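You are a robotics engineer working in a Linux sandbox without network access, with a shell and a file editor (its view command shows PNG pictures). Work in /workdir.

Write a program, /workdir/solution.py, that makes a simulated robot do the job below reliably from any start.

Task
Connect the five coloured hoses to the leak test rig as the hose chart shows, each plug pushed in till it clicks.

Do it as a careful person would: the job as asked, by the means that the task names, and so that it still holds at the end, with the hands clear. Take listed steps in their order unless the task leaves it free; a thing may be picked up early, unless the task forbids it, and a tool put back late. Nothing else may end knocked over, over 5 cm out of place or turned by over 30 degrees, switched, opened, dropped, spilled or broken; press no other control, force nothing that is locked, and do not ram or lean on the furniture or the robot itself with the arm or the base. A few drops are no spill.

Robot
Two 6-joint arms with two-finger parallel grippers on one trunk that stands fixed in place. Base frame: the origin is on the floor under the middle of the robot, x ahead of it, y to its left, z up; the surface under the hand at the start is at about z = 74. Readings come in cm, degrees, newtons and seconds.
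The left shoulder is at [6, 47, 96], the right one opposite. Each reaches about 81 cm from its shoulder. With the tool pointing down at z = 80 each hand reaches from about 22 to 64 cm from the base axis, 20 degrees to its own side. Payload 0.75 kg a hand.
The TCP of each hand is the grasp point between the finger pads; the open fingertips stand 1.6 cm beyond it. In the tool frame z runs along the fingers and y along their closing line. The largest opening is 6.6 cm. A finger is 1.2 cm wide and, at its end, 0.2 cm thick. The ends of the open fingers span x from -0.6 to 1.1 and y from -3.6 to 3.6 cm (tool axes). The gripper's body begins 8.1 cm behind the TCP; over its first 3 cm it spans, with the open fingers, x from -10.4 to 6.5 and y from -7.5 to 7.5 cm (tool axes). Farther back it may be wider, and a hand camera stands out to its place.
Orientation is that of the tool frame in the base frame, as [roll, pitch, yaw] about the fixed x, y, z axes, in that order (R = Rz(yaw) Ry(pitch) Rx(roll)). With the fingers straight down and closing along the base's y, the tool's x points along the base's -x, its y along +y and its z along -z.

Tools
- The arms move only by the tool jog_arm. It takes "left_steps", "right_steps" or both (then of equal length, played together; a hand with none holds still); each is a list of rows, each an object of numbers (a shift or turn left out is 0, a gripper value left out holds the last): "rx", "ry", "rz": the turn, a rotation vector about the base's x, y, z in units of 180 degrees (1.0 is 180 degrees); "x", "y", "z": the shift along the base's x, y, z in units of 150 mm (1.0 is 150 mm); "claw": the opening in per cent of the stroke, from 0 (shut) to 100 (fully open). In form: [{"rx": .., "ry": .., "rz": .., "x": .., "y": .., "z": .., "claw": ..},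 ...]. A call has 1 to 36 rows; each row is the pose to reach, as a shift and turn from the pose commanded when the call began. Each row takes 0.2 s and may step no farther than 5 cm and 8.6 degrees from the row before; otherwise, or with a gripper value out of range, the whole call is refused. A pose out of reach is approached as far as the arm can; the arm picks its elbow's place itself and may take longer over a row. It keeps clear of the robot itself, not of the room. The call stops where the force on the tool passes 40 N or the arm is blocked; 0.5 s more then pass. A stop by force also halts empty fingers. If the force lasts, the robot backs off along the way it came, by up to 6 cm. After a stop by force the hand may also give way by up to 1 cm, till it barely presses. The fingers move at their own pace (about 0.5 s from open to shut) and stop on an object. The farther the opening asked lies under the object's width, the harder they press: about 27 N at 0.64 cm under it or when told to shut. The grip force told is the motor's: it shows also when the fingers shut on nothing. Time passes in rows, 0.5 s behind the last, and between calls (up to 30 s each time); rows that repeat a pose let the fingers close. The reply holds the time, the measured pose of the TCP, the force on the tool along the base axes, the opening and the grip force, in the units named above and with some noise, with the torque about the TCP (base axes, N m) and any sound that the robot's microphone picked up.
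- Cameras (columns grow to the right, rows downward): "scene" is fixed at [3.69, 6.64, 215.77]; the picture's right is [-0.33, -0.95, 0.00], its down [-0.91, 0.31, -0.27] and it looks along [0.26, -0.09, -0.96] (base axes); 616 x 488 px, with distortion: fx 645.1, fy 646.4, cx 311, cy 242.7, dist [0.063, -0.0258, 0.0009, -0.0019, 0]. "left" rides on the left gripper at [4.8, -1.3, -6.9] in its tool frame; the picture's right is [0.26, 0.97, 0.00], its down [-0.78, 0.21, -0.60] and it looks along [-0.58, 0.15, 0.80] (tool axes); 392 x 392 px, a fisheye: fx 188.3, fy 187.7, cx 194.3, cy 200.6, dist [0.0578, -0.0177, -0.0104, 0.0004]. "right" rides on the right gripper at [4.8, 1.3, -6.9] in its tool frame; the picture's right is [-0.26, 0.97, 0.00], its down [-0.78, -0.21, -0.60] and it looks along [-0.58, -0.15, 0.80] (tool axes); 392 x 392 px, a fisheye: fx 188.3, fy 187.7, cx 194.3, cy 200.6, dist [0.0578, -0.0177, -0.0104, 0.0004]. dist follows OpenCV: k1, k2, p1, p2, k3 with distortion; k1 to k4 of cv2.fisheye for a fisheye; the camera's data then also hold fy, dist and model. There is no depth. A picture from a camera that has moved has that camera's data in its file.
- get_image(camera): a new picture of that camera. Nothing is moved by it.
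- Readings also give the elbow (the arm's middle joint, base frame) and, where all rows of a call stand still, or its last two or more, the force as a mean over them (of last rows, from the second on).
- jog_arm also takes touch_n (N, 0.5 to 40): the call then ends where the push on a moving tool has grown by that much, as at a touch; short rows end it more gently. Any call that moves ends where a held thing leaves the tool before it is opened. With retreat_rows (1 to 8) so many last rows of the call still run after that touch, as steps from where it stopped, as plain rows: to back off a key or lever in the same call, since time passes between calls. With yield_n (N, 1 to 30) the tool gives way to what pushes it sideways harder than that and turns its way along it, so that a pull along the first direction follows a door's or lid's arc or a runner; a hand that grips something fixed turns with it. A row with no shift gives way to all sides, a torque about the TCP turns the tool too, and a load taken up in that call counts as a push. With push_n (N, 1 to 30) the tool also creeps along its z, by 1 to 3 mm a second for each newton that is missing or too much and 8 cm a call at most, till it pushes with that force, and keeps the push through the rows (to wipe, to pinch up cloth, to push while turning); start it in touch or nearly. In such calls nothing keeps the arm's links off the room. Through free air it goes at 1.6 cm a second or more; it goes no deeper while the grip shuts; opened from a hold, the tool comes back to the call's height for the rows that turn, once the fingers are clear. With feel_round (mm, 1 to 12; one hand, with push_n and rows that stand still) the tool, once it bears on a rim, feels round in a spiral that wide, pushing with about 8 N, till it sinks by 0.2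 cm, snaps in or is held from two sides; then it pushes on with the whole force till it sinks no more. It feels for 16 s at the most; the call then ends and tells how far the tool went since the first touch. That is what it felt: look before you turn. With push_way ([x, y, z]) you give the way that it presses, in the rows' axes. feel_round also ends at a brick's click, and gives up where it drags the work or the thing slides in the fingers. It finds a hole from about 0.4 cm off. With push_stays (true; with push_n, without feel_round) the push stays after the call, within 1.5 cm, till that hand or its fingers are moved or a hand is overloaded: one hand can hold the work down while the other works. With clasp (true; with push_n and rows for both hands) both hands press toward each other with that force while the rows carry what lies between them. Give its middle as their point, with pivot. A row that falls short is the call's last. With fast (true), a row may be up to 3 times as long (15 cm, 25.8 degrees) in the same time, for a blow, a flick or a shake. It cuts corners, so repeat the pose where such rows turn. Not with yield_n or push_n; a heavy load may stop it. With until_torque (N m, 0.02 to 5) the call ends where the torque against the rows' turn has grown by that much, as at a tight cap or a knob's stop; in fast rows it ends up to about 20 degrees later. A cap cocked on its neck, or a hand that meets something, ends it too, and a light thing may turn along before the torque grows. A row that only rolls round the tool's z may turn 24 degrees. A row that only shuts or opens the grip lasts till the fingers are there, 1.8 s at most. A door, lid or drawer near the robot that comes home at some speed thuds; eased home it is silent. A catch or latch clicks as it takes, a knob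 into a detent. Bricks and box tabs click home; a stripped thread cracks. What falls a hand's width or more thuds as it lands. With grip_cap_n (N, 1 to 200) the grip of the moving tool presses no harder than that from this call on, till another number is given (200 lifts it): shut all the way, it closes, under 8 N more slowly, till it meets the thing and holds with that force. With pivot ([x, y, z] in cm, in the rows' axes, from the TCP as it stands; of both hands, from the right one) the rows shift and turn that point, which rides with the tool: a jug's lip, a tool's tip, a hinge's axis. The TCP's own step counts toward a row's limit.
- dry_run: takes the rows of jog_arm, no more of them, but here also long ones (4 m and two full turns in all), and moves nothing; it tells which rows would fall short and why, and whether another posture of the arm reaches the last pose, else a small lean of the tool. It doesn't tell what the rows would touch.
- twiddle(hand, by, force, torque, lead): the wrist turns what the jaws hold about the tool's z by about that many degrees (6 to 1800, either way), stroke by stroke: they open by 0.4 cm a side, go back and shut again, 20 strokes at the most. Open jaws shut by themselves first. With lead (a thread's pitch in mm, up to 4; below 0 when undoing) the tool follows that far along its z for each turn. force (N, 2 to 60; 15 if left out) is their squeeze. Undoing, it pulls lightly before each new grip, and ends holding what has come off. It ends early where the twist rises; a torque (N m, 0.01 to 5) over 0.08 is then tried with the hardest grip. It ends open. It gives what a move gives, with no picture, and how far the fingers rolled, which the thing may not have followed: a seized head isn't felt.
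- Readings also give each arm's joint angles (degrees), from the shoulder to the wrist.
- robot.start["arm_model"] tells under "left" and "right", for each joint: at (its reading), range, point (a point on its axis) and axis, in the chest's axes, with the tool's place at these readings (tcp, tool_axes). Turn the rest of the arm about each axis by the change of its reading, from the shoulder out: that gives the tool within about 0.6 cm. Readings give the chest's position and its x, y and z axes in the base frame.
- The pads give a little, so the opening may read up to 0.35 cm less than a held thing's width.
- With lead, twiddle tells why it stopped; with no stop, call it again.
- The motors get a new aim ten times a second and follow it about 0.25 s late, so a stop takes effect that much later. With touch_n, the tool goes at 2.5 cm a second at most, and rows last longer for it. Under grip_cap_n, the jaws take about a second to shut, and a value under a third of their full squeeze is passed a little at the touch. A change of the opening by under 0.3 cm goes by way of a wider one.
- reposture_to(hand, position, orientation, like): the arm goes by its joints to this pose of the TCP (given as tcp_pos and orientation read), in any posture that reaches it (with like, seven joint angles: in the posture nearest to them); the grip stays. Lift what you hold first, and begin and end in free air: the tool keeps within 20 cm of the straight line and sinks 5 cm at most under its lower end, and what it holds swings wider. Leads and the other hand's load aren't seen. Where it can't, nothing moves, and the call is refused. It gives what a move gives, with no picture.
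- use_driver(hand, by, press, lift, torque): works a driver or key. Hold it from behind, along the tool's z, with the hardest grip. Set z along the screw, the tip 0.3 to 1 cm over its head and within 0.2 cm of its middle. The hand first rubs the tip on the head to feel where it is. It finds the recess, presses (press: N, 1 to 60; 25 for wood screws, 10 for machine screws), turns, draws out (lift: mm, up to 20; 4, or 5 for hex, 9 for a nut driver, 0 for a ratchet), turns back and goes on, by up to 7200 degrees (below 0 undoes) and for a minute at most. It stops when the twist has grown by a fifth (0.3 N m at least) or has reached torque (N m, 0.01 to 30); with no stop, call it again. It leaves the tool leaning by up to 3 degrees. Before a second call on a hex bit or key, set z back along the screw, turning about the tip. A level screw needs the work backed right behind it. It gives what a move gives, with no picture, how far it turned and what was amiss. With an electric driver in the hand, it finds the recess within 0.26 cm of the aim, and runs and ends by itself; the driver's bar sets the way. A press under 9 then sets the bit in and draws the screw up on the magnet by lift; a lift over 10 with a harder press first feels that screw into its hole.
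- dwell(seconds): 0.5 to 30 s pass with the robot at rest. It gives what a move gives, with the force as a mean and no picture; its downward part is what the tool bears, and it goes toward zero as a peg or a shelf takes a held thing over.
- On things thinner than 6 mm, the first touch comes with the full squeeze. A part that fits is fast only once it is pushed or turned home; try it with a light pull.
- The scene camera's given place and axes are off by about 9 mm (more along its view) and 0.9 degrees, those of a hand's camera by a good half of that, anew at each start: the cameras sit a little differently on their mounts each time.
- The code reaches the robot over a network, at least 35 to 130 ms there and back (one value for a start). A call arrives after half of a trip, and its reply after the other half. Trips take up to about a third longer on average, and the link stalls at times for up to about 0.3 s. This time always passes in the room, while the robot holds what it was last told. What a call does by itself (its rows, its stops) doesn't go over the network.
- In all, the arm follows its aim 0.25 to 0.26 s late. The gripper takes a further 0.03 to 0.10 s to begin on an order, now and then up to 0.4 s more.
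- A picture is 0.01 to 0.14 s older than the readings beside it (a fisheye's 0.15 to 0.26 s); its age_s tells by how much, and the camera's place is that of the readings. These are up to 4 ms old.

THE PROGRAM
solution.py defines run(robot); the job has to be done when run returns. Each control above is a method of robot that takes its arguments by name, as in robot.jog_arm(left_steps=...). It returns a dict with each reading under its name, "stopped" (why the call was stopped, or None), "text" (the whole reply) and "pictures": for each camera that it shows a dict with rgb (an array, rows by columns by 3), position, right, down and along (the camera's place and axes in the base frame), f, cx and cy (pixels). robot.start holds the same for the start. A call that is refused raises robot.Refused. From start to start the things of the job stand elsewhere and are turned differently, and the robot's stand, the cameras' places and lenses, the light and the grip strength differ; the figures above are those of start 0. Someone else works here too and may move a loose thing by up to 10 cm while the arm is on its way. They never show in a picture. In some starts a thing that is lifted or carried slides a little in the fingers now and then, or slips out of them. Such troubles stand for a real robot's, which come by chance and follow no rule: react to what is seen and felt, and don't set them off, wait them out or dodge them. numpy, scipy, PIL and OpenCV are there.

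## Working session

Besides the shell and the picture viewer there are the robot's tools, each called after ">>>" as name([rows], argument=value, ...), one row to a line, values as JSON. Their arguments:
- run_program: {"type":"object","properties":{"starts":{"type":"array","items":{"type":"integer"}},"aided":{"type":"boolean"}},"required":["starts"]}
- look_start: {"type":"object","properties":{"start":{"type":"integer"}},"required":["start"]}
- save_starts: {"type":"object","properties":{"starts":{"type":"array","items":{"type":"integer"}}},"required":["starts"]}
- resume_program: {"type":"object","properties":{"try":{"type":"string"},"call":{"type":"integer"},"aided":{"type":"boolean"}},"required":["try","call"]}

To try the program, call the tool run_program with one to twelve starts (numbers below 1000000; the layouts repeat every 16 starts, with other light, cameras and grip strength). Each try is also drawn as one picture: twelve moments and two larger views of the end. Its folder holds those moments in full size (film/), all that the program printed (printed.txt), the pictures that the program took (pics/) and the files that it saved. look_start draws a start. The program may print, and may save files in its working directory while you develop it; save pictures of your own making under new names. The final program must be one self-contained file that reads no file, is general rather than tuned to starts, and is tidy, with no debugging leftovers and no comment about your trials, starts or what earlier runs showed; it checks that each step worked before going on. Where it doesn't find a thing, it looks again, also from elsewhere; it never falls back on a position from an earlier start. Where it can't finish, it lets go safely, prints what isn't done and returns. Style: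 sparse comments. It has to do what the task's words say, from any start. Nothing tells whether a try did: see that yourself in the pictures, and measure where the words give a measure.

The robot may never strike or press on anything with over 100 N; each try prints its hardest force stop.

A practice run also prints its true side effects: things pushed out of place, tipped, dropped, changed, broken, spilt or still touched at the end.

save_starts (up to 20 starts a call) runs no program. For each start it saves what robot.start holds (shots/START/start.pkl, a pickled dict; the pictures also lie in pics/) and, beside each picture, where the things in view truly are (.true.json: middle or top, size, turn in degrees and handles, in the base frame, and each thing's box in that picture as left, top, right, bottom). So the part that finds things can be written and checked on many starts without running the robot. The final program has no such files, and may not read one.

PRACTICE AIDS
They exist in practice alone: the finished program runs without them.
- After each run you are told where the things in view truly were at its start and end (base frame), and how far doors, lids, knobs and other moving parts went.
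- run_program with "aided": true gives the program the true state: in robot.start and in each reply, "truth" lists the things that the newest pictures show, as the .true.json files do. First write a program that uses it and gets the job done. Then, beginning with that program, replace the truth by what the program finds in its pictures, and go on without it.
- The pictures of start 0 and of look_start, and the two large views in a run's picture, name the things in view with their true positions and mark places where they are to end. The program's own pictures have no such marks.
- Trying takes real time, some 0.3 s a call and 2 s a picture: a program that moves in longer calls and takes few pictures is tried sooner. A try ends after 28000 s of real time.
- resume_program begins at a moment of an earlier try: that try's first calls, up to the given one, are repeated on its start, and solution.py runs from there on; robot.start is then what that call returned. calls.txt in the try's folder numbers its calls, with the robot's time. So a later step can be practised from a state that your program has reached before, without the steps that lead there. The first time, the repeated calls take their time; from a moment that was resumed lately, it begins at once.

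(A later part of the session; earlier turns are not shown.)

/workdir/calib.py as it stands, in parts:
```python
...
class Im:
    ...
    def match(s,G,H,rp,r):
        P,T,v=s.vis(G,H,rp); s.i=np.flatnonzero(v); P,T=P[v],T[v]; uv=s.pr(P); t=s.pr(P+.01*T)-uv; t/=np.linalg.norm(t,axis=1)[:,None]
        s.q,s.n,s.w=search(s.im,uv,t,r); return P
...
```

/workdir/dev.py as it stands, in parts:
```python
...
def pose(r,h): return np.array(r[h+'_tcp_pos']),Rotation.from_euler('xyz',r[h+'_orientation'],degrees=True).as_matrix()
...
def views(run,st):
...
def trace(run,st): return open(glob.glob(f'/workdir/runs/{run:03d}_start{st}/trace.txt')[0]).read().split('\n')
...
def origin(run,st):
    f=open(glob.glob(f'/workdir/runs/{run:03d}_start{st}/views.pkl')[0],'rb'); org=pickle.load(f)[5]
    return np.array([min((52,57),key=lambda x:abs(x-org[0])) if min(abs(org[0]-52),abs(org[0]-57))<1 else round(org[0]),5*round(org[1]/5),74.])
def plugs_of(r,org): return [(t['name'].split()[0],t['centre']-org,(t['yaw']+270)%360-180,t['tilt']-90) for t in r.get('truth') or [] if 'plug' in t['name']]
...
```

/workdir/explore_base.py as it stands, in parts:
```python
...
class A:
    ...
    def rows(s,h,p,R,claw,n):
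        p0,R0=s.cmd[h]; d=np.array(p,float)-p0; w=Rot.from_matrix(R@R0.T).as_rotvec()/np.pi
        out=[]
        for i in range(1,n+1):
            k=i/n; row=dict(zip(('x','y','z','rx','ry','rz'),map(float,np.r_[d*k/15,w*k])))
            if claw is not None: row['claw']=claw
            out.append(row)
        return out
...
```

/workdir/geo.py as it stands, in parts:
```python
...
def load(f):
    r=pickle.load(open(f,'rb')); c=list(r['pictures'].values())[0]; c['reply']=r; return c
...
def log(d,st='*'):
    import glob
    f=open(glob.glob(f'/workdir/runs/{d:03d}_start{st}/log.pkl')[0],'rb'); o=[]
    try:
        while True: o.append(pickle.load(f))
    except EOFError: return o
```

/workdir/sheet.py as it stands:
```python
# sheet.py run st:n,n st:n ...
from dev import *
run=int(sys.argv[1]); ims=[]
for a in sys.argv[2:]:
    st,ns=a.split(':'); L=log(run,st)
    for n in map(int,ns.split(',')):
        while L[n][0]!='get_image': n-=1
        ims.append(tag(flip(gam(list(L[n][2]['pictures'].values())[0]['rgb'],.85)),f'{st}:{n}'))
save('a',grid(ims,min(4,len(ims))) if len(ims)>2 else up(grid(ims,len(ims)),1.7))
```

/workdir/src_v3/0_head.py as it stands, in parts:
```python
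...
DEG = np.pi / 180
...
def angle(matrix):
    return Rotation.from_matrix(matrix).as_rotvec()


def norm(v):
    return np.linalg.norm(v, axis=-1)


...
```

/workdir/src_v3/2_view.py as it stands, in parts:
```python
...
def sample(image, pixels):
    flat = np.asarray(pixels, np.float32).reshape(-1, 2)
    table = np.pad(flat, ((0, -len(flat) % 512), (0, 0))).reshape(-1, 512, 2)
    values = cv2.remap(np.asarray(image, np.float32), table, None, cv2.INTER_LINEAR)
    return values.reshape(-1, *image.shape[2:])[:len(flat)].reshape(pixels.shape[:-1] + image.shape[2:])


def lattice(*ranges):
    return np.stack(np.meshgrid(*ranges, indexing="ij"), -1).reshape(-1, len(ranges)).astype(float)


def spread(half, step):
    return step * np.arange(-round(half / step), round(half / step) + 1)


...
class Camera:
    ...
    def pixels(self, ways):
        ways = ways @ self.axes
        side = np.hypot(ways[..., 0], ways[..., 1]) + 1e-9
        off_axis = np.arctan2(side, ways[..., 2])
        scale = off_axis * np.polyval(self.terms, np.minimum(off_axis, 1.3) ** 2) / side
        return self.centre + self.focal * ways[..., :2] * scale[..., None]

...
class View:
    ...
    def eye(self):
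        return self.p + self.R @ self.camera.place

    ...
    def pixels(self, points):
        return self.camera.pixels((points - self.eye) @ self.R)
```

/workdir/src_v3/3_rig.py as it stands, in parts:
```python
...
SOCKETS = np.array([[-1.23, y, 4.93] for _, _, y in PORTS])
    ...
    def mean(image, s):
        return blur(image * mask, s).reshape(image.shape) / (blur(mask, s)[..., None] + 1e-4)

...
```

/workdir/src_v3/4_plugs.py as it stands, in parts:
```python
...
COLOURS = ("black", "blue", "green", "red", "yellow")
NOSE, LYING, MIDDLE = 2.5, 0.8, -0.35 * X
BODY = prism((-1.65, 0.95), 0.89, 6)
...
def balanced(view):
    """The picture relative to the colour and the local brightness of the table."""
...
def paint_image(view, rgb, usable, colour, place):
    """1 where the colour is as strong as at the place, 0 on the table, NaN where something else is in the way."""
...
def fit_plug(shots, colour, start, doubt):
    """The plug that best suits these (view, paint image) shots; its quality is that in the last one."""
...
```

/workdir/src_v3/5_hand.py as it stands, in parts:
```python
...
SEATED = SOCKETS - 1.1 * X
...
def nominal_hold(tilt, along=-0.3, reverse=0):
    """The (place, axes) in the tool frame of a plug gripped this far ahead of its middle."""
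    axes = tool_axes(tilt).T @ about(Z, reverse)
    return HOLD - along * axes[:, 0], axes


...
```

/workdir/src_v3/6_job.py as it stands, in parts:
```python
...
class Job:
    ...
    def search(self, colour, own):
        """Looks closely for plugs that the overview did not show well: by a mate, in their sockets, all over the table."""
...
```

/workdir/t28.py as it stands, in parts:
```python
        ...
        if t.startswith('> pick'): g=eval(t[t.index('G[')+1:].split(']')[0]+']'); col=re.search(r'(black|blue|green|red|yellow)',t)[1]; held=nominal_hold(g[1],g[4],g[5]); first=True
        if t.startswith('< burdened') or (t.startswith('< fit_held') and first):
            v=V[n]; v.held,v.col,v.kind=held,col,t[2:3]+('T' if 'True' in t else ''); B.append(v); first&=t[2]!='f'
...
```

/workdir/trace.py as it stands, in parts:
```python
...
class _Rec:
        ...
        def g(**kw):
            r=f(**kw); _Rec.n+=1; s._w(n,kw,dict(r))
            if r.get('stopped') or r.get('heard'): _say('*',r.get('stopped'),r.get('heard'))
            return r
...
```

```bash
cd /workdir && for s in 2 4 5 8 11 13 14; do echo == $s; grep -B2 "seat_gap None" runs/013_start$s/trace.txt | grep -v "^--" | head -7 | cut -c1-170; done
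```

```text
== 2
 462  > check (5)
 466   look left 0.63 True p [-7.82  1.2  12.78] e [-0.03  0.02 -0.49] [0.6  2.13 2.67] op 6.6
 466   < seat_gap None
 469   look left 0.73 True p [-11.23  -0.04  13.19] e [ 0.07 -0.   -0.38] [0.88 2.65 2.6 ] op 6.6
 469   < seat_gap None
 488   > check (5)
 492    look left 0.63 True p [-7.85  1.04 12.81] e [-0.05 -0.01 -0.48] [0.6  1.95 2.71] op 6.6
== 4
 117   > check (2)
 120    look left 0.74 True p [-5.69 15.62 11.83] e [ 0.56 -0.63  0.04] [-1.4   1.   -0.92] op 6.59
 120    < seat_gap None
 464  > check (5)
 468   look left 0.63 True p [-8.27  0.73 13.52] e [ 0.42 -0.5  -0.02] [-0.95  1.07 -1.82] op 6.59
 468   < seat_gap None
 471   look left 0.78 True p [-12.07  -0.42  12.88] e [ 0.55 -0.57 -0.02] [-0.83  1.29 -1.54] op 6.59
== 5
 389  > check (5)
 393   look right 0.80 True p [-7.47 -8.01 13.1 ] e [ 0.02  0.29 -0.07] [ 0.54  0.1  -1.22] op 6.6
 393   < seat_gap None
 396   look right 0.83 True p [-10.17  -8.99  11.42] e [ 0.04  0.32 -0.05] [ 0.39 -0.24 -0.98] op 6.6
 396   < seat_gap None
== 8
 357  > check (5)
 361   look left 0.62 True p [-7.11  0.73 12.09] e [ 0.29  0.35 -0.11] [ 2.66 -3.53 -1.35] op 6.58
 361   < seat_gap None
 364   look left 0.75 True p [-10.94  -0.09  11.23] e [ 0.48  0.44 -0.25] [ 2.91 -2.98 -1.01] op 6.58
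 364   < seat_gap None
 364  > check (6)
 368   look right 0.79 True p [ -7.27 -12.96  13.19] e [-0.15  0.54 -0.34] [ 2.64  0.77 -2.96] op 6.58
== 11
 374  > check (4)
 378   look right 0.68 True p [-7.58 -2.03 12.71] e [-0.05  0.28 -0.35] [ 0.29  0.77 -0.56] op 6.6
 378   < seat_gap None
== 13
 415   > check (7)
 418    look right 0.77 True p [ -5.88 -17.19  12.67] e [ 0.84  0.15 -0.23] [-3.38 -2.25  1.45] op 6.6
 418    < seat_gap None
 434   > check (7)
 437    look right 0.76 True p [ -6.09 -17.09  12.9 ] e [ 0.84  0.14 -0.23] [-3.37 -2.27  1.42] op 6.6
 437    < seat_gap None
 514  > check (4)
== 14
 452  > check (5)
 456   look right 0.78 True p [-5.64 -8.4  12.77] e [ 0.12  0.51 -0.19] [0.56 0.66 1.73] op 6.58
 456   < seat_gap None
 459   look right 0.84 True p [-10.76  -9.4   11.3 ] e [-0.04  0.58 -0.13] [ 1.22 -0.05  1.64] op 6.58
 459   < seat_gap None
```

```bash
cd /workdir && python sheet.py 13 2:466,469 5:393,396 8:361,368,371 14:456
```

```text
(no output)
```

View /workdir/v/a.png

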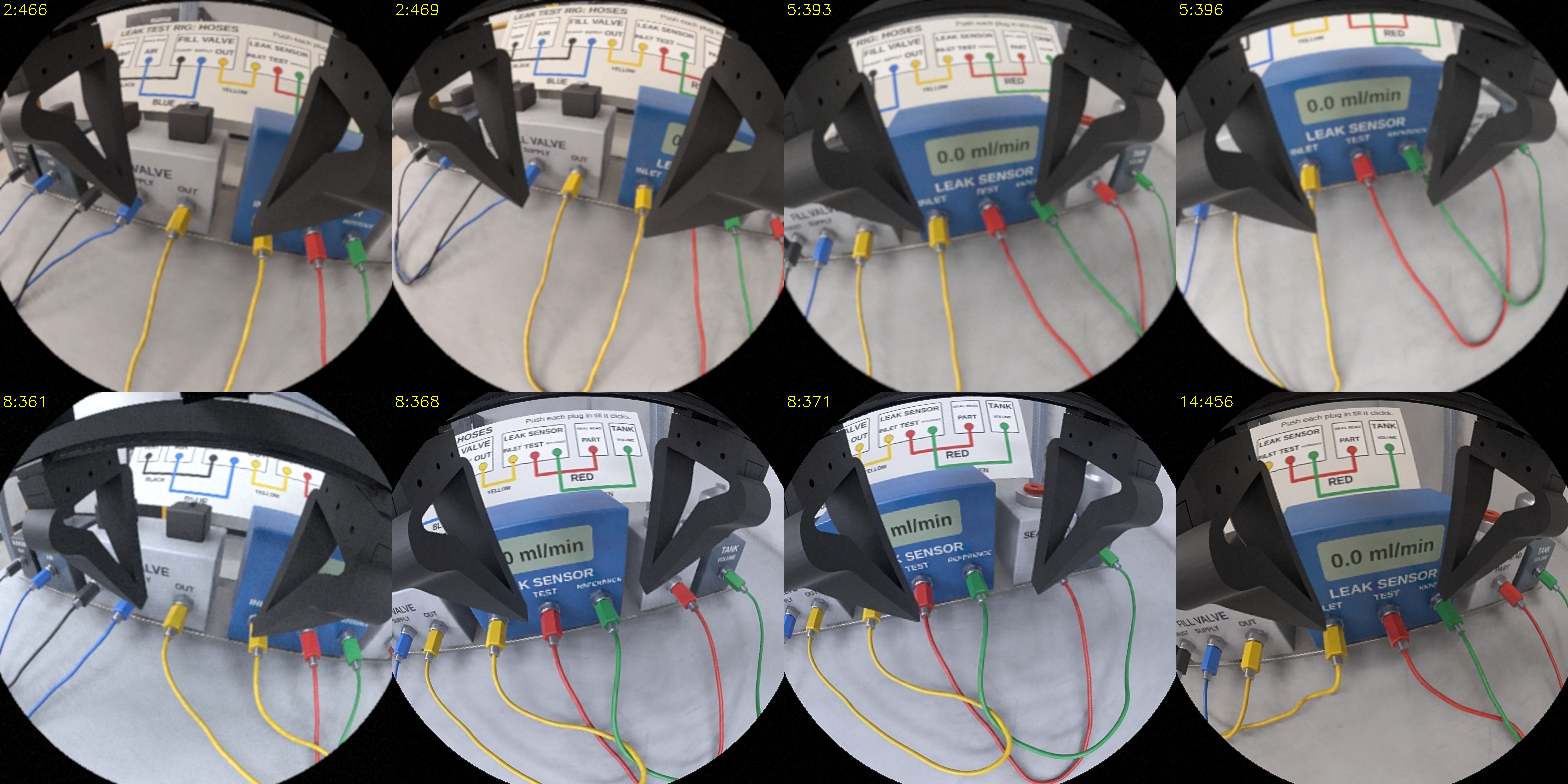

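```bash
cd /workdir && for a in "4 190 205" "5 157 172" "12 186 199" "13 415 434" "2 154 172" "4 275 315" "6 168 189" "13 202 222" "14 321 343"; do set -- $a; echo == $1; awk -v a=$2 -v b=$3 '$1>a && $1<b' runs/013_start$1/trace.txt | grep -E "examine|pick|look" | cut -c1-150; done
```

```text
== 4
 194    look left 0.81 True p [-13.85  -1.37  13.16] e [ 0.48 -0.49 -0.24] [-0.59  0.85 -1.44] op 6.59
 194   < examine (yellow[-14.58  -4.61   0.77] h11 p-1 r10 q0.87, V0.81)
 194   > pick (left, yellow[-14.58  -4.61   0.77] h11 p-1 r10 q0.87, V0.81, G[3.0, 35.0, 11.5, 0.0, -0.3, 0.0, 0.0, 0.0])
 197    look left 0.64 True p [-19.31  -5.26   5.82] e [ 0.51 -0.26 -0.53] [ 0.48  1.45 -1.34] op 0.0
 197   ! pick Failed('the yellow plug is no longer there')
 203   look left 0.77 True p [-16.79  15.72  21.96] e [ 0.48 -0.25 -0.13] [-1.59  0.69 -1.93] op 6.59
== 5
 161    look left 0.86 True p [-19.77  -2.68  13.1 ] e [-0.1   0.04 -0.29] [-0.72 -2.54  0.57] op 6.6
 161   < examine (yellow[-16.83  -9.7    0.74] h11 p-1 r-0 q0.84, V0.86)
 161   > pick (left, yellow[-16.83  -9.7    0.74] h11 p-1 r-0 q0.84, V0.86, G[3.4, 35.0, -3.8, -12.0, -0.3, 0.0, 0.2, 0.0])
 164    look left 0.67 True p [-21.96  -8.37   6.03] e [-0.45 -0.11 -0.22] [-1.29 -1.83 -0.59] op 0.0
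 164   ! pick Failed('the yellow plug is no longer there')
 170   look left 0.74 True p [-16.69  20.04  21.23] e [ 0.01  0.15 -0.18] [-0.   -2.47  0.64] op 6.6
== 12
 189    look right 0.79 True p [ -8.   -11.5   12.08] e [ 0.16  0.54 -0.13] [ 4.84  3.84 -5.13] op 6.58
 189   < examine (red[-11.96 -10.52   0.85] h16 p0 r-0 q0.79, V0.79)
 189   > pick (right, red[-11.96 -10.52   0.85] h16 p0 r-0 q0.79, V0.79, G[3.0, 35.0, 16.4, 0.0, -0.3, 0.0, 0.0, 0.0])
 192    look right 0.47 False p [-16.64 -11.34   7.65] e [ 0.16  0.54 -0.13] [ 4.84  3.84 -5.13] op 0.0
 192   ! pick Failed('the red plug is no longer there')
 197   look left 0.78 True p [-17.23  18.85  20.73] e [ 0.15  0.9  -0.2 ] [-0.69 -0.78 -1.3 ] op 6.58
== 13
 418    look right 0.77 True p [ -5.88 -17.19  12.67] e [ 0.84  0.15 -0.23] [-3.38 -2.25  1.45] op 6.6
 421   look right 0.76 True p [ -6.02 -17.2   13.07] e [ 0.84  0.17 -0.23] [-3.41 -2.18  1.39] op 6.6
 424    look right 0.84 True p [-11.72 -13.09  13.22] e [ 0.76  0.25 -0.34] [-3.12 -3.07  1.48] op 6.6
 424   < examine (green[-14.7  -12.06   0.82] h51 p-0 r-1 q0.59, V0.84)
 424   > pick (right, green[-14.7  -12.06   0.82] h51 p-0 r-1 q0.59, V0.84, G[3.0, 30.0, 50.5, 12.0, -0.3, 0.0, 0.0, -1.2])
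 427    look right 0.74 True p [-15.24 -17.09   7.07] e [ 0.58  0.44 -0.95] [-3.31 -1.56  1.94] op 0.0
 427   ! pick Failed('the green plug is no longer there')
 432   look left 0.72 True p [-16.99  24.76  20.72] e [ 0.6  -0.7  -0.04] [ 0.27 -4.31  0.77] op 6.6
== 2
 157    look left 0.63 True p [-6.42 19.66 11.96] e [-0.26 -0.41 -0.11] [0.02 2.44 2.69] op 6.6
 157   < examine (black[-10.16  18.21   0.87] h11 p-0 r1 q0.82, V0.63)
 157   > pick (left, black[-10.16  18.21   0.87] h11 p-0 r1 q0.82, V0.63, G[3.0, 35.0, 11.2, 0.0, -0.3, 0.0, 0.0, 1.2])
 160    look left 0.70 True p [-13.68  19.13   7.55] e [ 0.93  0.56 -0.15] [0.48 0.02 3.81] op 0.0
 165   ! pick Failed('the black plug was not gripped well')
 170   look left 0.77 True p [-17.85  15.51  21.61] e [ 0.03  0.11 -0.37] [0.15 2.57 2.33] op 6.6
== 4
 279    look right 0.74 True p [-15.3  -28.05  12.96] e [ 0.41 -0.38 -0.04] [ 0.95 -1.38  1.04] op 6.59
 279   < examine (red[-18.46 -26.6    0.84] h28 p0 r-2 q0.82, V0.74)
 279   > pick (right, red[-18.46 -26.6    0.84] h28 p0 r-2 q0.82, V0.74, G[3.0, 30.0, 27.6, -12.0, -0.3, 0.0, 0.0, 0.0])
 282    look right 0.31 False p [-22.91 -27.15   7.57] e [ 0.41 -0.38 -0.04] [ 0.95 -1.38  1.04] op 0.0
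 287   ! pick Failed('the red plug was not gripped well')
 293   look left 0.78 True p [-17.17  15.78  20.7 ] e [ 0.33 -0.39 -0.19] [-1.28  0.58 -1.75] op 6.59
 295   look right 0.74 True p [-16.99 -24.49  20.56] e [ 0.42 -0.26 -0.08] [ 1.02 -1.3   0.91] op 6.59
 299    look right 0.76 True p [-14.88 -28.5   12.91] e [ 0.41 -0.35 -0.03] [ 0.92 -1.35  0.88] op 6.59
 299   < examine (red[-18.09 -26.93   0.83] h26 p0 r-2 q0.84, V0.76)
 299   > pick (right, red[-18.09 -26.93   0.83] h26 p0 r-2 q0.84, V0.76, G[3.0, 30.0, 25.7, -12.0, -0.3, 0.0, 0.0, 0.0])
 302    look right 0.44 False p [-22.44 -27.06   7.51] e [ 0.41 -0.35 -0.03] [ 0.92 -1.35  0.88] op 0.0
 307   ! pick Failed('the red plug was not gripped well')
 313   look left 0.79 True p [-16.95  15.59  20.76] e [ 0.37 -0.42 -0.17] [-1.32  0.66 -1.66] op 6.59
== 6
 172    look right 0.80 True p [ -8.41 -15.22  12.33] e [ 0.3   0.75 -0.07] [3.75 2.55 0.82] op 6.59
 172   < examine (yellow[-11.67 -14.43   0.84] h-0 p0 r1 q0.85, V0.80)
 172   > pick (right, yellow[-11.67 -14.43   0.84] h-0 p0 r1 q0.85, V0.80, G[3.0, 35.0, -0.4, 0.0, -0.3, 0.0, 0.0, 0.0])
 175    look right 0.40 False p [-16.3  -13.97   7.69] e [ 0.3   0.75 -0.07] [3.75 2.55 0.82] op 0.0
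 181   ! pick Failed('the yellow plug was not gripped well')
 187   look left 0.79 True p [-17.    18.86  20.78] e [ 0.4   0.66 -0.25] [-0.37 -1.97 -4.42] op 6.59
== 13
 206    look right 0.85 True p [-15.29  -9.88  12.96] e [ 0.74  0.34 -0.43] [-2.98 -3.35  1.34] op 6.6
 206   < examine (yellow[-18.35  -8.55   0.83] h5 p-0 r2 q0.85, V0.85)
 206   > pick (right, yellow[-18.35  -8.55   0.83] h5 p-0 r2 q0.85, V0.85, G[3.0, 30.0, 4.8, 0.0, -0.3, 0.0, 0.0, 0.0])
 209    look right 0.64 True p [-23.06  -7.98   7.96] e [ 0.24  0.89 -0.27] [-0.89 -2.99  3.16] op 0.0
 214   ! pick Failed('the yellow plug was not gripped well')
 220   look left 0.71 True p [-17.27  24.97  20.83] e [ 0.57 -0.71 -0.11] [ 0.19 -4.46  0.76] op 6.6
== 14
 325    look right 0.79 True p [-7.48 -7.33 12.55] e [ 0.05  0.5  -0.22] [0.46 0.51 1.66] op 6.58
 325   < examine (green[-4.94 -1.29  0.78] h-1 p0 r-2 q0.59, V0.79)
 325   > pick (right, green[-4.94 -1.29  0.78] h-1 p0 r-2 q0.59, V0.79, G[3.0, 40.0, -0.6, -0.0, -0.3, 0.0, 0.0, 1.2])
 328    look right 0.66 True p [-10.32  -0.5    5.49] e [ 0.22  0.12 -0.5 ] [-0.85  0.16  1.02] op 0.0
 335   ! pick Failed('the green plug was not gripped well')
 341   look left 0.77 True p [-17.49  19.31  20.55] e [ 0.12  0.39 -0.18] [ 0.37 -2.19 -1.44] op 6.58
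```

```bash
cd /workdir && python sheet.py 13 4:197,282 5:164 12:192 13:427,209 2:160 6:175
```

```text
(no output)
```

View /workdir/v/a.png

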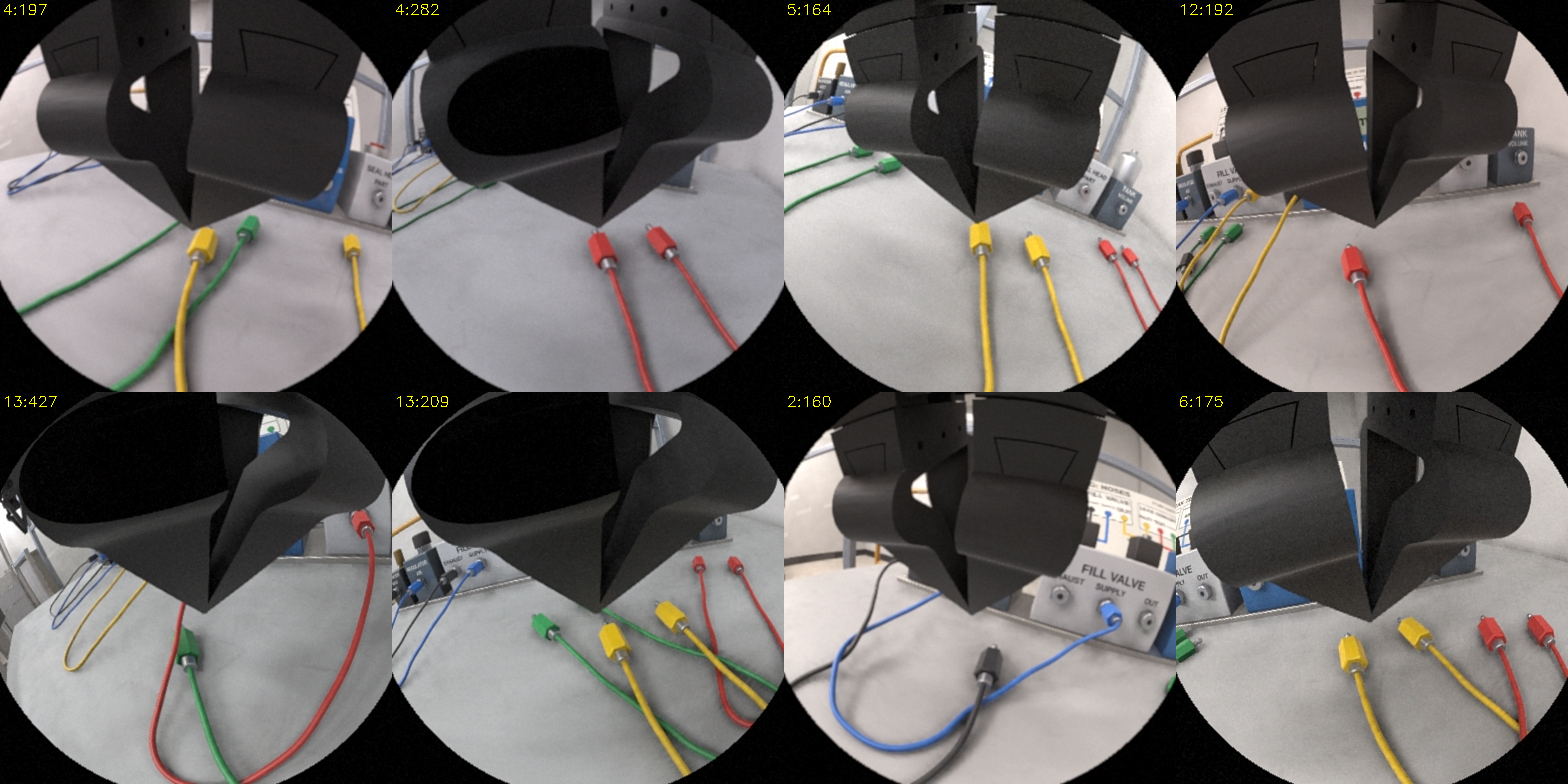

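```bash
cd /workdir && cat > t37.py <<'E'
from dev import *
import re
run=int(sys.argv[1]); A=[]
for st in sys.argv[2:]:
    L,V=views(run,st); org=origin(run,st); rows=[]; seat=[]
    for l in trace(run,st):
        m=re.match(r'\s*(\d+)\s+(.*)',l)
        if not m: continue
        n,t=int(m[1]),m[2]
        if t.startswith('> insert'): port=int(t[-2]); col=t.split(',')[1].strip(); k=0
        if t.startswith('> press_home'): port=None
        if t.startswith('> push'): n0=n; contact=np.array(re.search(r'\[(.*?)\]',t)[1].split(),float)
        if t.startswith('< push') and port is not None:
            v=V[max(x for x in V if x<n0)]; h=v.h; ok='True' in t; tr=lambda i:min(plugs_of(L[i][2],org),key=lambda q:norm(q[1]-SEATED[port]))
            p0=pose(v.last,h)[0]
            if ok: seat.append(tr(n+2)[1]-SEATED[port])
            seq=[(np.r_[tr(i)[1]-SOCKETS[port]+NOSE*X,tr(i)[2:]],v.p+pose(L[i][2],h)[0]-p0-contact,np.array(L[i][2][h+'_force']),angle(pose(L[i][2],h)[1]@pose(v.last,h)[1].T)/DEG) for i in [v.n-1]+list(range(n0,n+1))]
            rows.append(dict(st=st,n=n0,h=h,port=port,k=k,ok=ok,seq=seq,op=v.op,match=v.match,col=col)); k+=1
    b=np.median(seat,0)
    for r in rows:
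        for s in r['seq']: s[0][:3]-=b
    A+=rows
pickle.dump(A,open('P%d.pkl'%run,'wb'))
E
python t37.py 13 0 1 2 3 4 5 6 8 11 12 13 14; cat > t38.py <<'E'
from dev import *
A=[r for r in pickle.load(open('P13.pkl','rb')) if r['k']<3 and r['match']>.5]
print(A[0]['seq'][0])
np.set_printoptions(precision=3)
def rep(name,B):
    print(name,len(B),'ok',np.mean([r['ok'] for r in B]).round(2))
    for i,s in enumerate(('look','gap.35','p0','p5')):
        T=np.array([r['seq'][i][0] for r in B]); E=np.array([r['seq'][i][1] for r in B]); D=T[:,:3]-E
        print('  %-7s'%s,'true',T[:,:3].mean(0),T[:,:3].std(0),'est',E.mean(0),E.std(0),'true-est',D.mean(0),D.std(0))
rep('all',A); rep('ok',[r for r in A if r['ok']]); rep('fail',[r for r in A if not r['ok']])
for nm,f in (('flat',lambda r:r['op']<1.57),('corner',lambda r:r['op']>=1.57),('left',lambda r:r['h']=='left'),('right',lambda r:r['h']=='right'))+tuple((c,lambda r,c=c:r['col']==c) for c in COLOURS):
    B=[r for r in A if f(r)]; D=np.array([r['seq'][0][0][:3]-r['seq'][0][1] for r in B]); print(nm,len(B),np.mean([r['ok'] for r in B]).round(2),D.mean(0),D.std(0))
for st in dict.fromkeys(r['st'] for r in A):
  for h in ('left','right'):
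    B=[r for r in A if r['st']==st and r['h']==h]; D=np.array([r['seq'][0][0][:3]-r['seq'][0][1] for r in B]); print(st,h,len(B),D.mean(0).round(2),D.std(0).round(2),end='; ')
  print()
E
python t38.py
```

```text
(array([-1. ,  0. , -0.1,  0. ,  0. ]), array([-1.19,  0.04, -0.04]), array([-10.5,  10.8,   3.1]), array([0., 0., 0.]))
all 143 ok 0.83
  look    true [-1.087 -0.002 -0.087] [0.181 0.17  0.151] est [-1.126 -0.007 -0.082] [0.141 0.157 0.123] true-est [ 0.038  0.005 -0.004] [0.121 0.065 0.091]
  gap.35  true [-0.389 -0.001 -0.088] [0.144 0.107 0.123] est [-0.418 -0.013 -0.075] [0.071 0.081 0.075] true-est [ 0.029  0.011 -0.013] [0.132 0.076 0.092]
  p0      true [ 0.175  0.002 -0.048] [0.117 0.103 0.146] est [ 0.157 -0.005 -0.038] [0.158 0.106 0.099] true-est [ 0.018  0.007 -0.01 ] [0.127 0.077 0.096]
  p5      true [ 0.603 -0.005 -0.042] [0.276 0.098 0.137] est [ 0.585 -0.021 -0.038] [0.305 0.098 0.098] true-est [ 0.018  0.016 -0.004] [0.127 0.083 0.089]
ok 119 ok 1.0
  look    true [-1.111  0.005 -0.066] [0.168 0.153 0.142] est [-1.129 -0.001 -0.078] [0.131 0.134 0.122] true-est [0.018 0.006 0.012] [0.113 0.058 0.076]
  gap.35  true [-0.403 -0.002 -0.066] [0.139 0.106 0.112] est [-0.415 -0.014 -0.073] [0.071 0.08  0.076] true-est [0.012 0.012 0.007] [0.123 0.068 0.075]
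  p0      true [ 0.205  0.005 -0.002] [0.101 0.068 0.086] est [ 0.203 -0.005 -0.011] [0.117 0.089 0.071] true-est [0.002 0.01  0.009] [0.121 0.067 0.076]
  p5      true [ 0.712 -0.002  0.01 ] [0.122 0.03  0.054] est [ 0.705 -0.023 -0.004] [0.136 0.068 0.057] true-est [0.006 0.021 0.014] [0.122 0.066 0.073]
fail 24 ok 0.0
  look    true [-0.971 -0.04  -0.188] [0.195 0.232 0.151] est [-1.111 -0.036 -0.102] [0.183 0.236 0.126] true-est [ 0.14  -0.003 -0.086] [0.105 0.093 0.111]
  gap.35  true [-0.321  0.002 -0.196] [0.153 0.112 0.117] est [-0.434 -0.007 -0.083] [0.07  0.089 0.073] true-est [ 0.114  0.009 -0.113] [0.143 0.108 0.103]
  p0      true [ 0.025 -0.015 -0.279] [0.066 0.199 0.163] est [-0.069 -0.007 -0.174] [0.135 0.168 0.107] true-est [ 0.094 -0.008 -0.105] [0.132 0.116 0.123]
  p5      true [ 0.067 -0.019 -0.3  ] [0.182 0.229 0.129] est [-0.009 -0.011 -0.203] [0.192 0.185 0.088] true-est [ 0.076 -0.008 -0.097] [0.132 0.137 0.103]
flat 26 0.62 [ 0.07   0.011 -0.028] [0.134 0.063 0.126]
corner 117 0.88 [0.031 0.003 0.001] [0.117 0.065 0.08 ]
left 66 0.82 [ 0.073  0.013 -0.013] [0.115 0.079 0.087]
right 77 0.84 [ 0.009 -0.002  0.003] [0.118 0.049 0.093]
black 27 0.89 [0.044 0.062 0.031] [0.141 0.091 0.093]
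blue 31 0.77 [ 0.098 -0.036 -0.062] [0.082 0.038 0.055]
green 29 0.79 [0.049 0.009 0.005] [0.114 0.059 0.124]
red 28 0.82 [ 0.028 -0.019 -0.018] [0.102 0.036 0.062]
yellow 28 0.89 [-0.035  0.014  0.028] [0.122 0.039 0.066]
0 left 6 [ 0.13  0.02 -0.07] [0.07 0.08 0.06]; 0 right 8 [ 0.08 -0.03 -0.03] [0.16 0.07 0.09]; 
1 left 4 [0.15 0.03 0.02] [0.14 0.09 0.06]; 1 right 6 [-0.06  0.03  0.08] [0.06 0.03 0.05]; 
2 left 7 [ 0.04 -0.04  0.03] [0.14 0.09 0.09]; 2 right 5 [-0.04 -0.02  0.02] [0.1  0.03 0.08]; 
3 left 6 [ 0.02 -0.02 -0.09] [0.07 0.08 0.08]; 3 right 8 [ 0.07 -0.01 -0.04] [0.08 0.03 0.06]; 
4 left 5 [-0.01 -0.02  0.  ] [0.11 0.08 0.09]; 4 right 5 [-0.04 -0.01  0.04] [0.13 0.04 0.06]; 
5 left 4 [ 0.04 -0.01  0.  ] [0.14 0.06 0.09]; 5 right 6 [-0.13 -0.01  0.06] [0.07 0.03 0.05]; 
6 left 6 [ 0.14  0.02 -0.07] [0.11 0.06 0.06]; 6 right 7 [-0.05  0.02  0.05] [0.05 0.05 0.08]; 
8 left 7 [0.06 0.06 0.04] [0.1  0.05 0.08]; 8 right 5 [-0.06  0.01  0.07] [0.06 0.02 0.05]; 
11 left 4 [0.07 0.01 0.02] [0.04 0.07 0.05]; 11 right 7 [ 0.05 -0.02 -0.03] [0.09 0.03 0.06]; 
12 left 6 [ 0.17  0.02 -0.07] [0.06 0.04 0.06]; 12 right 7 [ 0.    0.04 -0.07] [0.07 0.06 0.16]; 
13 left 4 [0.04 0.03 0.02] [0.09 0.08 0.06]; 13 right 7 [ 0.1  -0.01  0.  ] [0.1  0.05 0.05]; 
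14 left 7 [0.01 0.04 0.03] [0.08 0.08 0.08]; 14 right 6 [ 0.09 -0.01 -0.05] [0.07 0.04 0.04]; 
```

```bash
cd /workdir && cat > t39.py <<'E'
# collect check views -> K.pkl
from dev import *
import re
K=[]
for run,sts in ((11,[0,1,2,6,9,13]),(13,[0,1,2,3,4,5,6,8,11,12,13,14])):
  for st in sts:
    L,V=views(run,st); org=origin(run,st)
    if st==13: org=org-X
    seen=set()
    for l in trace(run,st):
        m=re.match(r'\s*(\d+)\s+(.*)',l)
        if not m: continue
        n,t=int(m[1]),m[2]
        if t.startswith('> check'): port=int(re.search(r'\((\d)',t)[1])
        if t.startswith('< seat_gap') and n in V:
            v=V[n]; tr=plugs_of(L[n][2],org); q=min(tr,key=lambda q:norm(q[1]-SEATED[port])); d=SEATED[port]-q[1]+[.03,0,.07]
            key=(port,tuple((v.p/1.5).round()),round(d[0],1))
            if key in seen: continue
            seen.add(key); v.port=port; v.true=d[0] if norm(d[1:])<.5 else None; v.tr=tr; v.last=None; v.rgb=v.rgb.astype('u1'); K.append(v)
pickle.dump(K,open('K.pkl','wb')); print(len(K),sum(v.true is None for v in K),sorted(round(v.true,1) for v in K if v.true and abs(v.true)>.15))
E
python t39.py; python - <<'E'
from dev import *
for st in (8,): 
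    L,V=views(13,st); org=origin(13,st); last=None
    for i,(n,kw,r) in enumerate(L):
        if i<300: continue
        tr=plugs_of(r,org); 
        if len(tr)<10: continue
        s=[round(float(min((norm(q[1]-SEATED[p]-[.03,0,.07]) for q in tr))),1) for p in range(10)]
        if last is None or max(abs(np.subtract(s,last)))>.15: print(i,s); last=s
E
```

```text
215 16 [np.float64(0.2), np.float64(0.2), np.float64(0.2), np.float64(0.3), np.float64(0.3), np.float64(0.3), np.float64(0.3), np.float64(0.3), np.float64(0.4), np.float64(0.4), np.float64(0.6), np.float64(0.6)]
310 [0.1, 0.1, 0.0, 0.0, 0.0, 0.0, 0.0, 5.5, 0.0, 0.0]
328 [0.1, 0.1, 0.0, 0.0, 0.0, 0.0, 0.0, 3.6, 0.0, 0.0]
329 [0.1, 0.1, 0.0, 0.0, 0.0, 0.0, 0.0, 2.7, 0.0, 0.0]
332 [0.1, 0.1, 0.0, 0.0, 0.0, 0.0, 0.0, 1.8, 0.0, 0.0]
333 [0.1, 0.1, 0.0, 0.0, 0.0, 0.0, 0.0, 1.3, 0.0, 0.0]
334 [0.1, 0.1, 0.0, 0.0, 0.0, 0.0, 0.0, 0.7, 0.0, 0.0]
335 [0.1, 0.1, 0.0, 0.0, 0.0, 0.0, 0.0, 0.4, 0.0, 0.0]
338 [0.1, 0.1, 0.0, 0.0, 0.0, 0.0, 0.0, 0.1, 0.0, 0.0]
673 [0.1, 0.1, 0.0, 0.0, 0.0, 0.4, 0.0, 0.3, 0.0, 0.0]
674 [0.1, 0.1, 0.0, 0.0, 0.0, 0.2, 0.0, 0.3, 0.0, 0.0]
795 [0.1, 0.1, 0.0, 0.0, 0.0, 0.4, 0.1, 0.3, 0.0, 0.0]
882 [0.1, 0.1, 0.0, 0.0, 0.0, 0.6, 0.1, 0.3, 0.0, 0.0]
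883 [0.1, 0.1, 0.0, 0.0, 0.1, 5.5, 0.1, 0.3, 0.0, 0.0]
989 [0.1, 0.1, 0.0, 0.0, 0.0, 2.7, 0.2, 0.6, 0.0, 0.1]
993 [0.1, 0.1, 0.0, 0.0, 0.0, 2.9, 0.2, 0.5, 0.0, 0.1]
995 [0.1, 0.1, 0.0, 0.0, 0.0, 5.5, 0.2, 0.5, 0.0, 0.3]
1001 [0.1, 0.1, 0.0, 0.0, 0.0, 5.5, 0.2, 0.6, 0.0, 0.1]
1031 [0.1, 0.1, 0.0, 0.0, 0.0, 3.4, 0.2, 0.6, 0.0, 0.1]
1034 [0.1, 0.1, 0.0, 0.0, 0.0, 2.3, 0.2, 0.6, 0.0, 0.1]
1037 [0.1, 0.1, 0.0, 0.0, 0.0, 1.7, 0.2, 0.6, 0.0, 0.1]
1038 [0.1, 0.1, 0.0, 0.0, 0.0, 1.4, 0.2, 0.6, 0.0, 0.1]
1041 [0.1, 0.1, 0.0, 0.0, 0.0, 3.1, 0.2, 0.6, 0.0, 0.1]
1044 [0.1, 0.1, 0.0, 0.0, 0.0, 2.6, 0.2, 0.6, 0.0, 0.1]
1047 [0.1, 0.1, 0.0, 0.0, 0.0, 1.8, 0.2, 0.6, 0.0, 0.1]
1048 [0.1, 0.1, 0.0, 0.0, 0.0, 1.1, 0.2, 0.6, 0.0, 0.1]
1049 [0.1, 0.1, 0.0, 0.0, 0.0, 0.7, 0.2, 0.6, 0.0, 0.1]
1050 [0.1, 0.1, 0.0, 0.0, 0.0, 0.5, 0.2, 0.6, 0.0, 0.1]
1052 [0.1, 0.1, 0.0, 0.0, 0.0, 0.1, 0.2, 0.6, 0.0, 0.1]
```

```bash
cd /workdir && cat > t40.py <<'E'
from dev import *
K=pickle.load(open('K.pkl','rb'))
CH=['black','blue','black','blue','yellow','yellow','red','green','red','green']
def gap2(view,port):
    colour=CH[port]; rgb=balanced(view)
    start=np.r_[SEATED[port]-0.3*X,15,0,0]
    place=start[:3]+2*MIDDLE
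    spots = view.pixels(place + lattice(*[spread(0.5, 0.25)] * 2, [0]))
    image=paint_image(view,rgb,view.free,colour,place)
    image=np.where(view.free,np.nan_to_num(image),np.nan).astype('f4')
    plug=fit_plug([(view,image)],colour,start,[1.5,0.3,0.05,30,2,3])
    px=view.pixels(SEATED[port]+BODY); vis=sample(view.free,px).mean()
    return SEATED[port,0]-plug.p[0],plug.quality,plug.p[1]-start[1],vis,np.degrees(np.arctan2(SEATED[port,0]-view.eye[0],view.eye[2]-4.9))
R=[]
for v in K:
    v.rgb=v.rgb.astype('f4'); R.append((v.port,np.nan if v.true is None else v.true,*gap2(v,v.port)))
R=np.array(R); pickle.dump(R,open('KR.pkl','wb'))
for p in range(10):
    B=R[(R[:,0]==p)&(abs(R[:,1])<.15)&(R[:,5]>.9)]; print(p,len(B),'gap %.2f %.2f [%.2f %.2f] q %.2f min %.2f'%(B[:,2].mean(),B[:,2].std(),B[:,2].min(),B[:,2].max(),B[:,3].mean(),B[:,3].min()),'dy %.2f %.2f'%(B[:,4].mean(),B[:,4].std()),'ang',B[:,6].mean().round())
for v,r in zip(K,R):
    if not abs(r[1])<.15 or r[3]<.45: print(v.key,r)
E
time python t40.py
```

```text
0 18 gap -0.08 0.05 [-0.14 0.06] q 0.53 min 0.47 dy -0.10 0.03 ang 29.0
1 18 gap -0.12 0.04 [-0.20 -0.08] q 0.76 min 0.70 dy 0.02 0.04 ang 28.0
2 16 gap -0.15 0.05 [-0.26 -0.08] q 0.87 min 0.80 dy -0.03 0.04 ang 29.0
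3 16 gap -0.08 0.04 [-0.17 0.01] q 0.74 min 0.66 dy 0.03 0.03 ang 31.0
4 13 gap -0.08 0.04 [-0.15 0.01] q 0.71 min 0.55 dy 0.00 0.03 ang 35.0
5 17 gap -0.10 0.04 [-0.18 -0.02] q 0.70 min 0.57 dy 0.01 0.02 ang 34.0
6 16 gap -0.10 0.03 [-0.13 -0.05] q 0.79 min 0.71 dy -0.00 0.02 ang 31.0
7 15 gap -0.06 0.03 [-0.10 0.02] q 0.74 min 0.67 dy -0.04 0.03 ang 28.0
8 18 gap -0.11 0.02 [-0.14 -0.07] q 0.77 min 0.74 dy -0.03 0.02 ang 28.0
9 19 gap -0.08 0.06 [-0.19 0.05] q 0.81 min 0.75 dy 0.01 0.03 ang 28.0
(11, 0, 423) [ 0.     nan -0.01  0.06  0.13  1.   28.81]
(11, 0, 709) [ 4.   -0.   -0.7   0.32  0.11  0.5  41.39]
(11, 0, 719) [ 7.     nan  1.13 -1.01 -0.02  1.   27.87]
(11, 0, 819) [ 4.   -0.   -0.82  0.37  0.21  0.5  41.24]
(11, 1, 482) [ 0.     nan -0.02  0.1   0.28  1.   27.17]
(11, 1, 988) [ 0.     nan -0.02  0.08  0.07  1.   28.28]
(11, 1, 1013) [ 0.     nan  0.    0.09  0.18  1.   29.28]
(11, 2, 524) [ 6.    0.3   0.33  0.68 -0.02  1.   36.23]
(11, 2, 559) [ 6.    0.3   0.34  0.66 -0.04  1.   36.43]
(11, 2, 593) [ 6.    0.3   0.36  0.67 -0.02  1.   34.66]
(11, 2, 735) [ 6.    0.3   0.32  0.66 -0.04  1.   34.88]
(11, 2, 984) [ 6.    0.4   0.38  0.69  0.02  1.   36.48]
(11, 2, 1012) [ 6.    0.4   0.39  0.7   0.02  1.   35.72]
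(11, 2, 1107) [ 6.    0.2   0.28  0.74  0.02  1.   34.92]
(11, 9, 478) [ 7.     nan  0.53 -1.39 -0.04  1.   27.95]
(11, 13, 403) [ 1.     nan  0.55 -1.23  0.05  1.   27.13]
(11, 13, 422) [ 1.     nan  0.62 -1.36 -0.07  1.   28.37]
(11, 13, 978) [ 5.     nan  0.72 -0.82  0.63  1.   29.75]
(11, 13, 1001) [ 5.     nan  1.1  -1.04  0.07  1.   29.69]
(11, 13, 1309) [ 5.     nan  0.7  -0.94  0.25  1.   30.  ]
(13, 0, 425) [ 4.   -0.   -0.71  0.35  0.02  0.5  40.67]
(13, 1, 366) [ 3.   -0.   -0.11  0.42 -0.03  0.66 41.5 ]
(13, 2, 466) [ 5.    0.1  -0.72  0.33 -0.08  0.5  41.9 ]
(13, 2, 516) [ 5.    0.1  -0.76  0.4  -0.11  0.51 40.66]
(13, 3, 321) [ 8.     nan  0.09 -1.4   0.12  1.   28.21]
(13, 4, 120) [ 2.     nan -0.02  0.18  0.18  1.   28.5 ]
(13, 4, 494) [ 5.   -0.   -0.1   0.37 -0.11  0.61 40.87]
(13, 4, 549) [ 5.   -0.   -0.24  0.43 -0.08  0.62 40.67]
(13, 4, 960) [ 5.   -0.   -0.42  0.41 -0.16  0.74 40.47]
(13, 8, 361) [ 5.   -0.   -0.44  0.28 -0.06  0.55 40.81]
(13, 8, 686) [ 5.    0.2  -0.48  0.23 -0.14  0.52 40.74]
(13, 8, 808) [ 5.    0.3  -0.29  0.34 -0.09  0.58 40.23]
(13, 8, 938) [ 5.     nan -0.52 -0.12 -0.09  0.6  39.98]
(13, 8, 1082) [ 6.    0.2   0.11  0.74 -0.    1.   36.52]
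(13, 8, 1086) [ 7.    0.6   0.49  0.86 -0.01  1.   28.49]
(13, 8, 1089) [ 7.    0.6   0.47  0.55 -0.05  0.94 42.79]
(13, 11, 378) [ 4.   -0.   -0.14  0.25  0.05  0.5  40.74]
(13, 13, 418) [ 7.     nan  0.6  -1.39  0.07  1.   29.06]
(13, 13, 437) [ 7.     nan  0.63 -1.39  0.17  1.   29.59]
(13, 13, 518) [ 4.   -0.   -0.07  0.33  0.02  0.67 40.83]
real	0m21.974s
user	0m21.645s
sys	0m0.453s
```

```bash
cd /workdir && cat > holds.py <<'E'
from dev import *
import re
run=int(sys.argv[1]); A=[]
for st in sys.argv[2:]:
    first=False; L=log(run,st)
    for l in trace(run,st):
        m=re.match(r'\s*(\d+)\s+(.*)',l)
        if not m: continue
        n,t=int(m[1]),m[2]
        if t.startswith('> pick'): g=eval(t[t.index('G[')+1:].split(']')[0]+']'); first=True; n0=n; mt=None
        if t.startswith('look') and first and mt is None: mt=float(t.split()[2])
        if t.startswith('look'): op=float(t.split()[-1])
        if t.startswith('< fit_held') and first:
            first=False; p=np.array(re.search(r'\[(.*?)\]',t)[1].split(),float); nom=nominal_hold(g[1],g[4]); d=(p-nom[0]+g[6]*nom[1][:,2])@nom[1]; q=float(t[-5:-1])
            A.append(np.r_[d,op,q,mt])
            if abs(d[0])>.6 or abs(d[2])>.35 or op<1.57 or q<2.5: print(st,n0,n,g,d,op,q,mt)
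A=np.array(A); print(len(A),A.mean(0),A.std(0),np.mean(A[:,5]<.5))
E
python holds.py 13 0 1 2 3 4 5 6 8 11 12 13 14
```

```text
0 325 343 [3.4, 30.0, -1.8, 0.0, -0.3, 0.0, 0.0, 1.2] [-0.02 -0.02 -0.48] 1.55 3.04 0.72
1 19 31 [3.4, 30.0, -44.3, -12.0, -0.3, 0.0, 0.1, 0.0] [-0.05  0.   -0.01] 1.51 3.65 0.76
2 115 134 [3.9, 35.0, -8.9, 0.0, -1.0, 0.0, 0.0, -0.8] [ 0.49 -0.01  0.51] 1.63 1.8 0.74
2 175 189 [3.4, 35.0, 26.3, 0.0, -0.3, 0.0, 0.0, 1.2] [0.18 0.1  0.03] 1.66 1.75 0.71
2 210 222 [3.9, 40.0, -6.1, -12.0, -0.3, 0.0, 0.2, 0.0] [ 0.48 -0.01  0.1 ] 1.51 1.67 0.74
2 379 394 [3.4, 30.0, -24.7, 12.0, -0.3, 0.0, 0.1, -0.8] [ 0.47  0.01 -0.16] 1.5 3.46 0.75
3 360 376 [3.4, 30.0, -40.9, 12.0, -0.3, 0.0, 0.1, 0.0] [ 0.18 -0.04  0.07] 1.48 3.03 0.68
3 397 415 [3.0, 30.0, 63.5, 0.0, -0.3, 0.0, 0.0, 1.2] [ 0.47 -0.03 -0.39] 1.72 3.32 0.83
4 83 101 [3.4, 30.0, -15.3, 0.0, -0.3, 0.0, 0.0, 1.2] [-0.64  0.01  0.25] 1.65 2.93 0.68
4 123 143 [3.4, 30.0, -31.9, 12.0, 0.3, 0.0, 0.1, -1.2] [-0.    0.   -0.18] 1.51 3.63 0.78
4 319 331 [2.4, 30.0, 27.0, -12.0, -0.3, 0.0, 0.0, 0.0] [ 0.22  0.02 -0.2 ] 1.51 4.01 0.61
5 306 324 [3.0, 30.0, -11.4, 12.0, -0.3, 0.0, 0.1, -1.2] [ 0.46  0.01 -0.18] 1.5 3.19 0.71
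6 101 119 [3.0, 30.0, 28.4, 0.0, -0.3, 0.0, 0.0, 0.0] [ 0.41 -0.03 -0.37] 1.65 3.58 0.76
6 281 293 [3.0, 30.0, -29.1, 0.0, -0.3, 0.0, 0.0, 0.0] [ 0.09  0.01 -0.4 ] 1.69 4.17 0.79
6 343 355 [3.0, 30.0, -82.8, 0.0, -0.3, 0.0, 0.0, 0.0] [ 0.47  0.01 -0.41] 1.67 4.78 0.7
6 376 393 [3.9, 35.0, -8.1, 12.0, -0.3, 0.0, 0.2, 0.0] [-0.05  0.    0.26] 1.48 4.07 0.55
8 314 328 [3.0, 30.0, 123.3, 0.0, -0.3, 0.0, 0.0, 0.0] [ 0.34  0.04 -0.52] 1.68 3.68 0.73
8 974 991 [3.4, 40.0, -21.1, 12.0, -1.0, 0.0, 0.1, -1.2] [0.5  0.01 0.37] 1.47 2.89 0.81
8 1011 1033 [3.4, 40.0, -22.7, 0.0, -0.3, 0.0, 0.0, 0.0] [-0.    0.03  0.31] 1.47 3.17 0.7
12 95 107 [3.4, 30.0, -23.5, -12.0, -0.3, 0.0, 0.1, 0.0] [0.03 0.03 0.01] 1.47 3.51 0.62
12 162 174 [3.4, 30.0, 5.2, 0.0, -0.3, 0.0, 0.0, 0.0] [-0.91 -0.01  0.38] 1.5 3.36 0.52
12 341 358 [3.4, 40.0, 17.3, 12.0, -0.3, 0.0, 0.1, 0.4] [-0.2   0.04 -0.  ] 1.5 2.65 0.61
12 410 424 [2.4, 30.0, 79.1, 0.0, -0.3, 0.0, 0.0, 0.4] [ 0.36  0.02 -0.51] 1.5 2.92 0.81
13 260 274 [2.4, 30.0, -49.4, 0.0, -1.0, 0.0, 0.0, 0.0] [0.19 0.02 0.3 ] 1.46 1.47 0.84
13 381 399 [3.4, 30.0, 51.9, 12.0, -0.3, 0.0, 0.1, 0.0] [0.22 0.01 0.09] 1.5 2.38 0.73
13 465 479 [3.4, 25.0, 69.3, 0.0, -1.0, 0.0, 0.0, 0.0] [ 0.18  0.01 -0.52] 1.46 2.67 0.8
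14 228 246 [2.4, 30.0, -8.8, 0.0, -0.3, 0.0, 0.0, 0.0] [ 0.61 -0.02 -0.6 ] 1.66 3.12 0.66
127 [ 0.07  0.01 -0.09  1.66  3.82  0.75] [0.24 0.02 0.19 0.07 0.73 0.1 ] 0.007874015748031496
```

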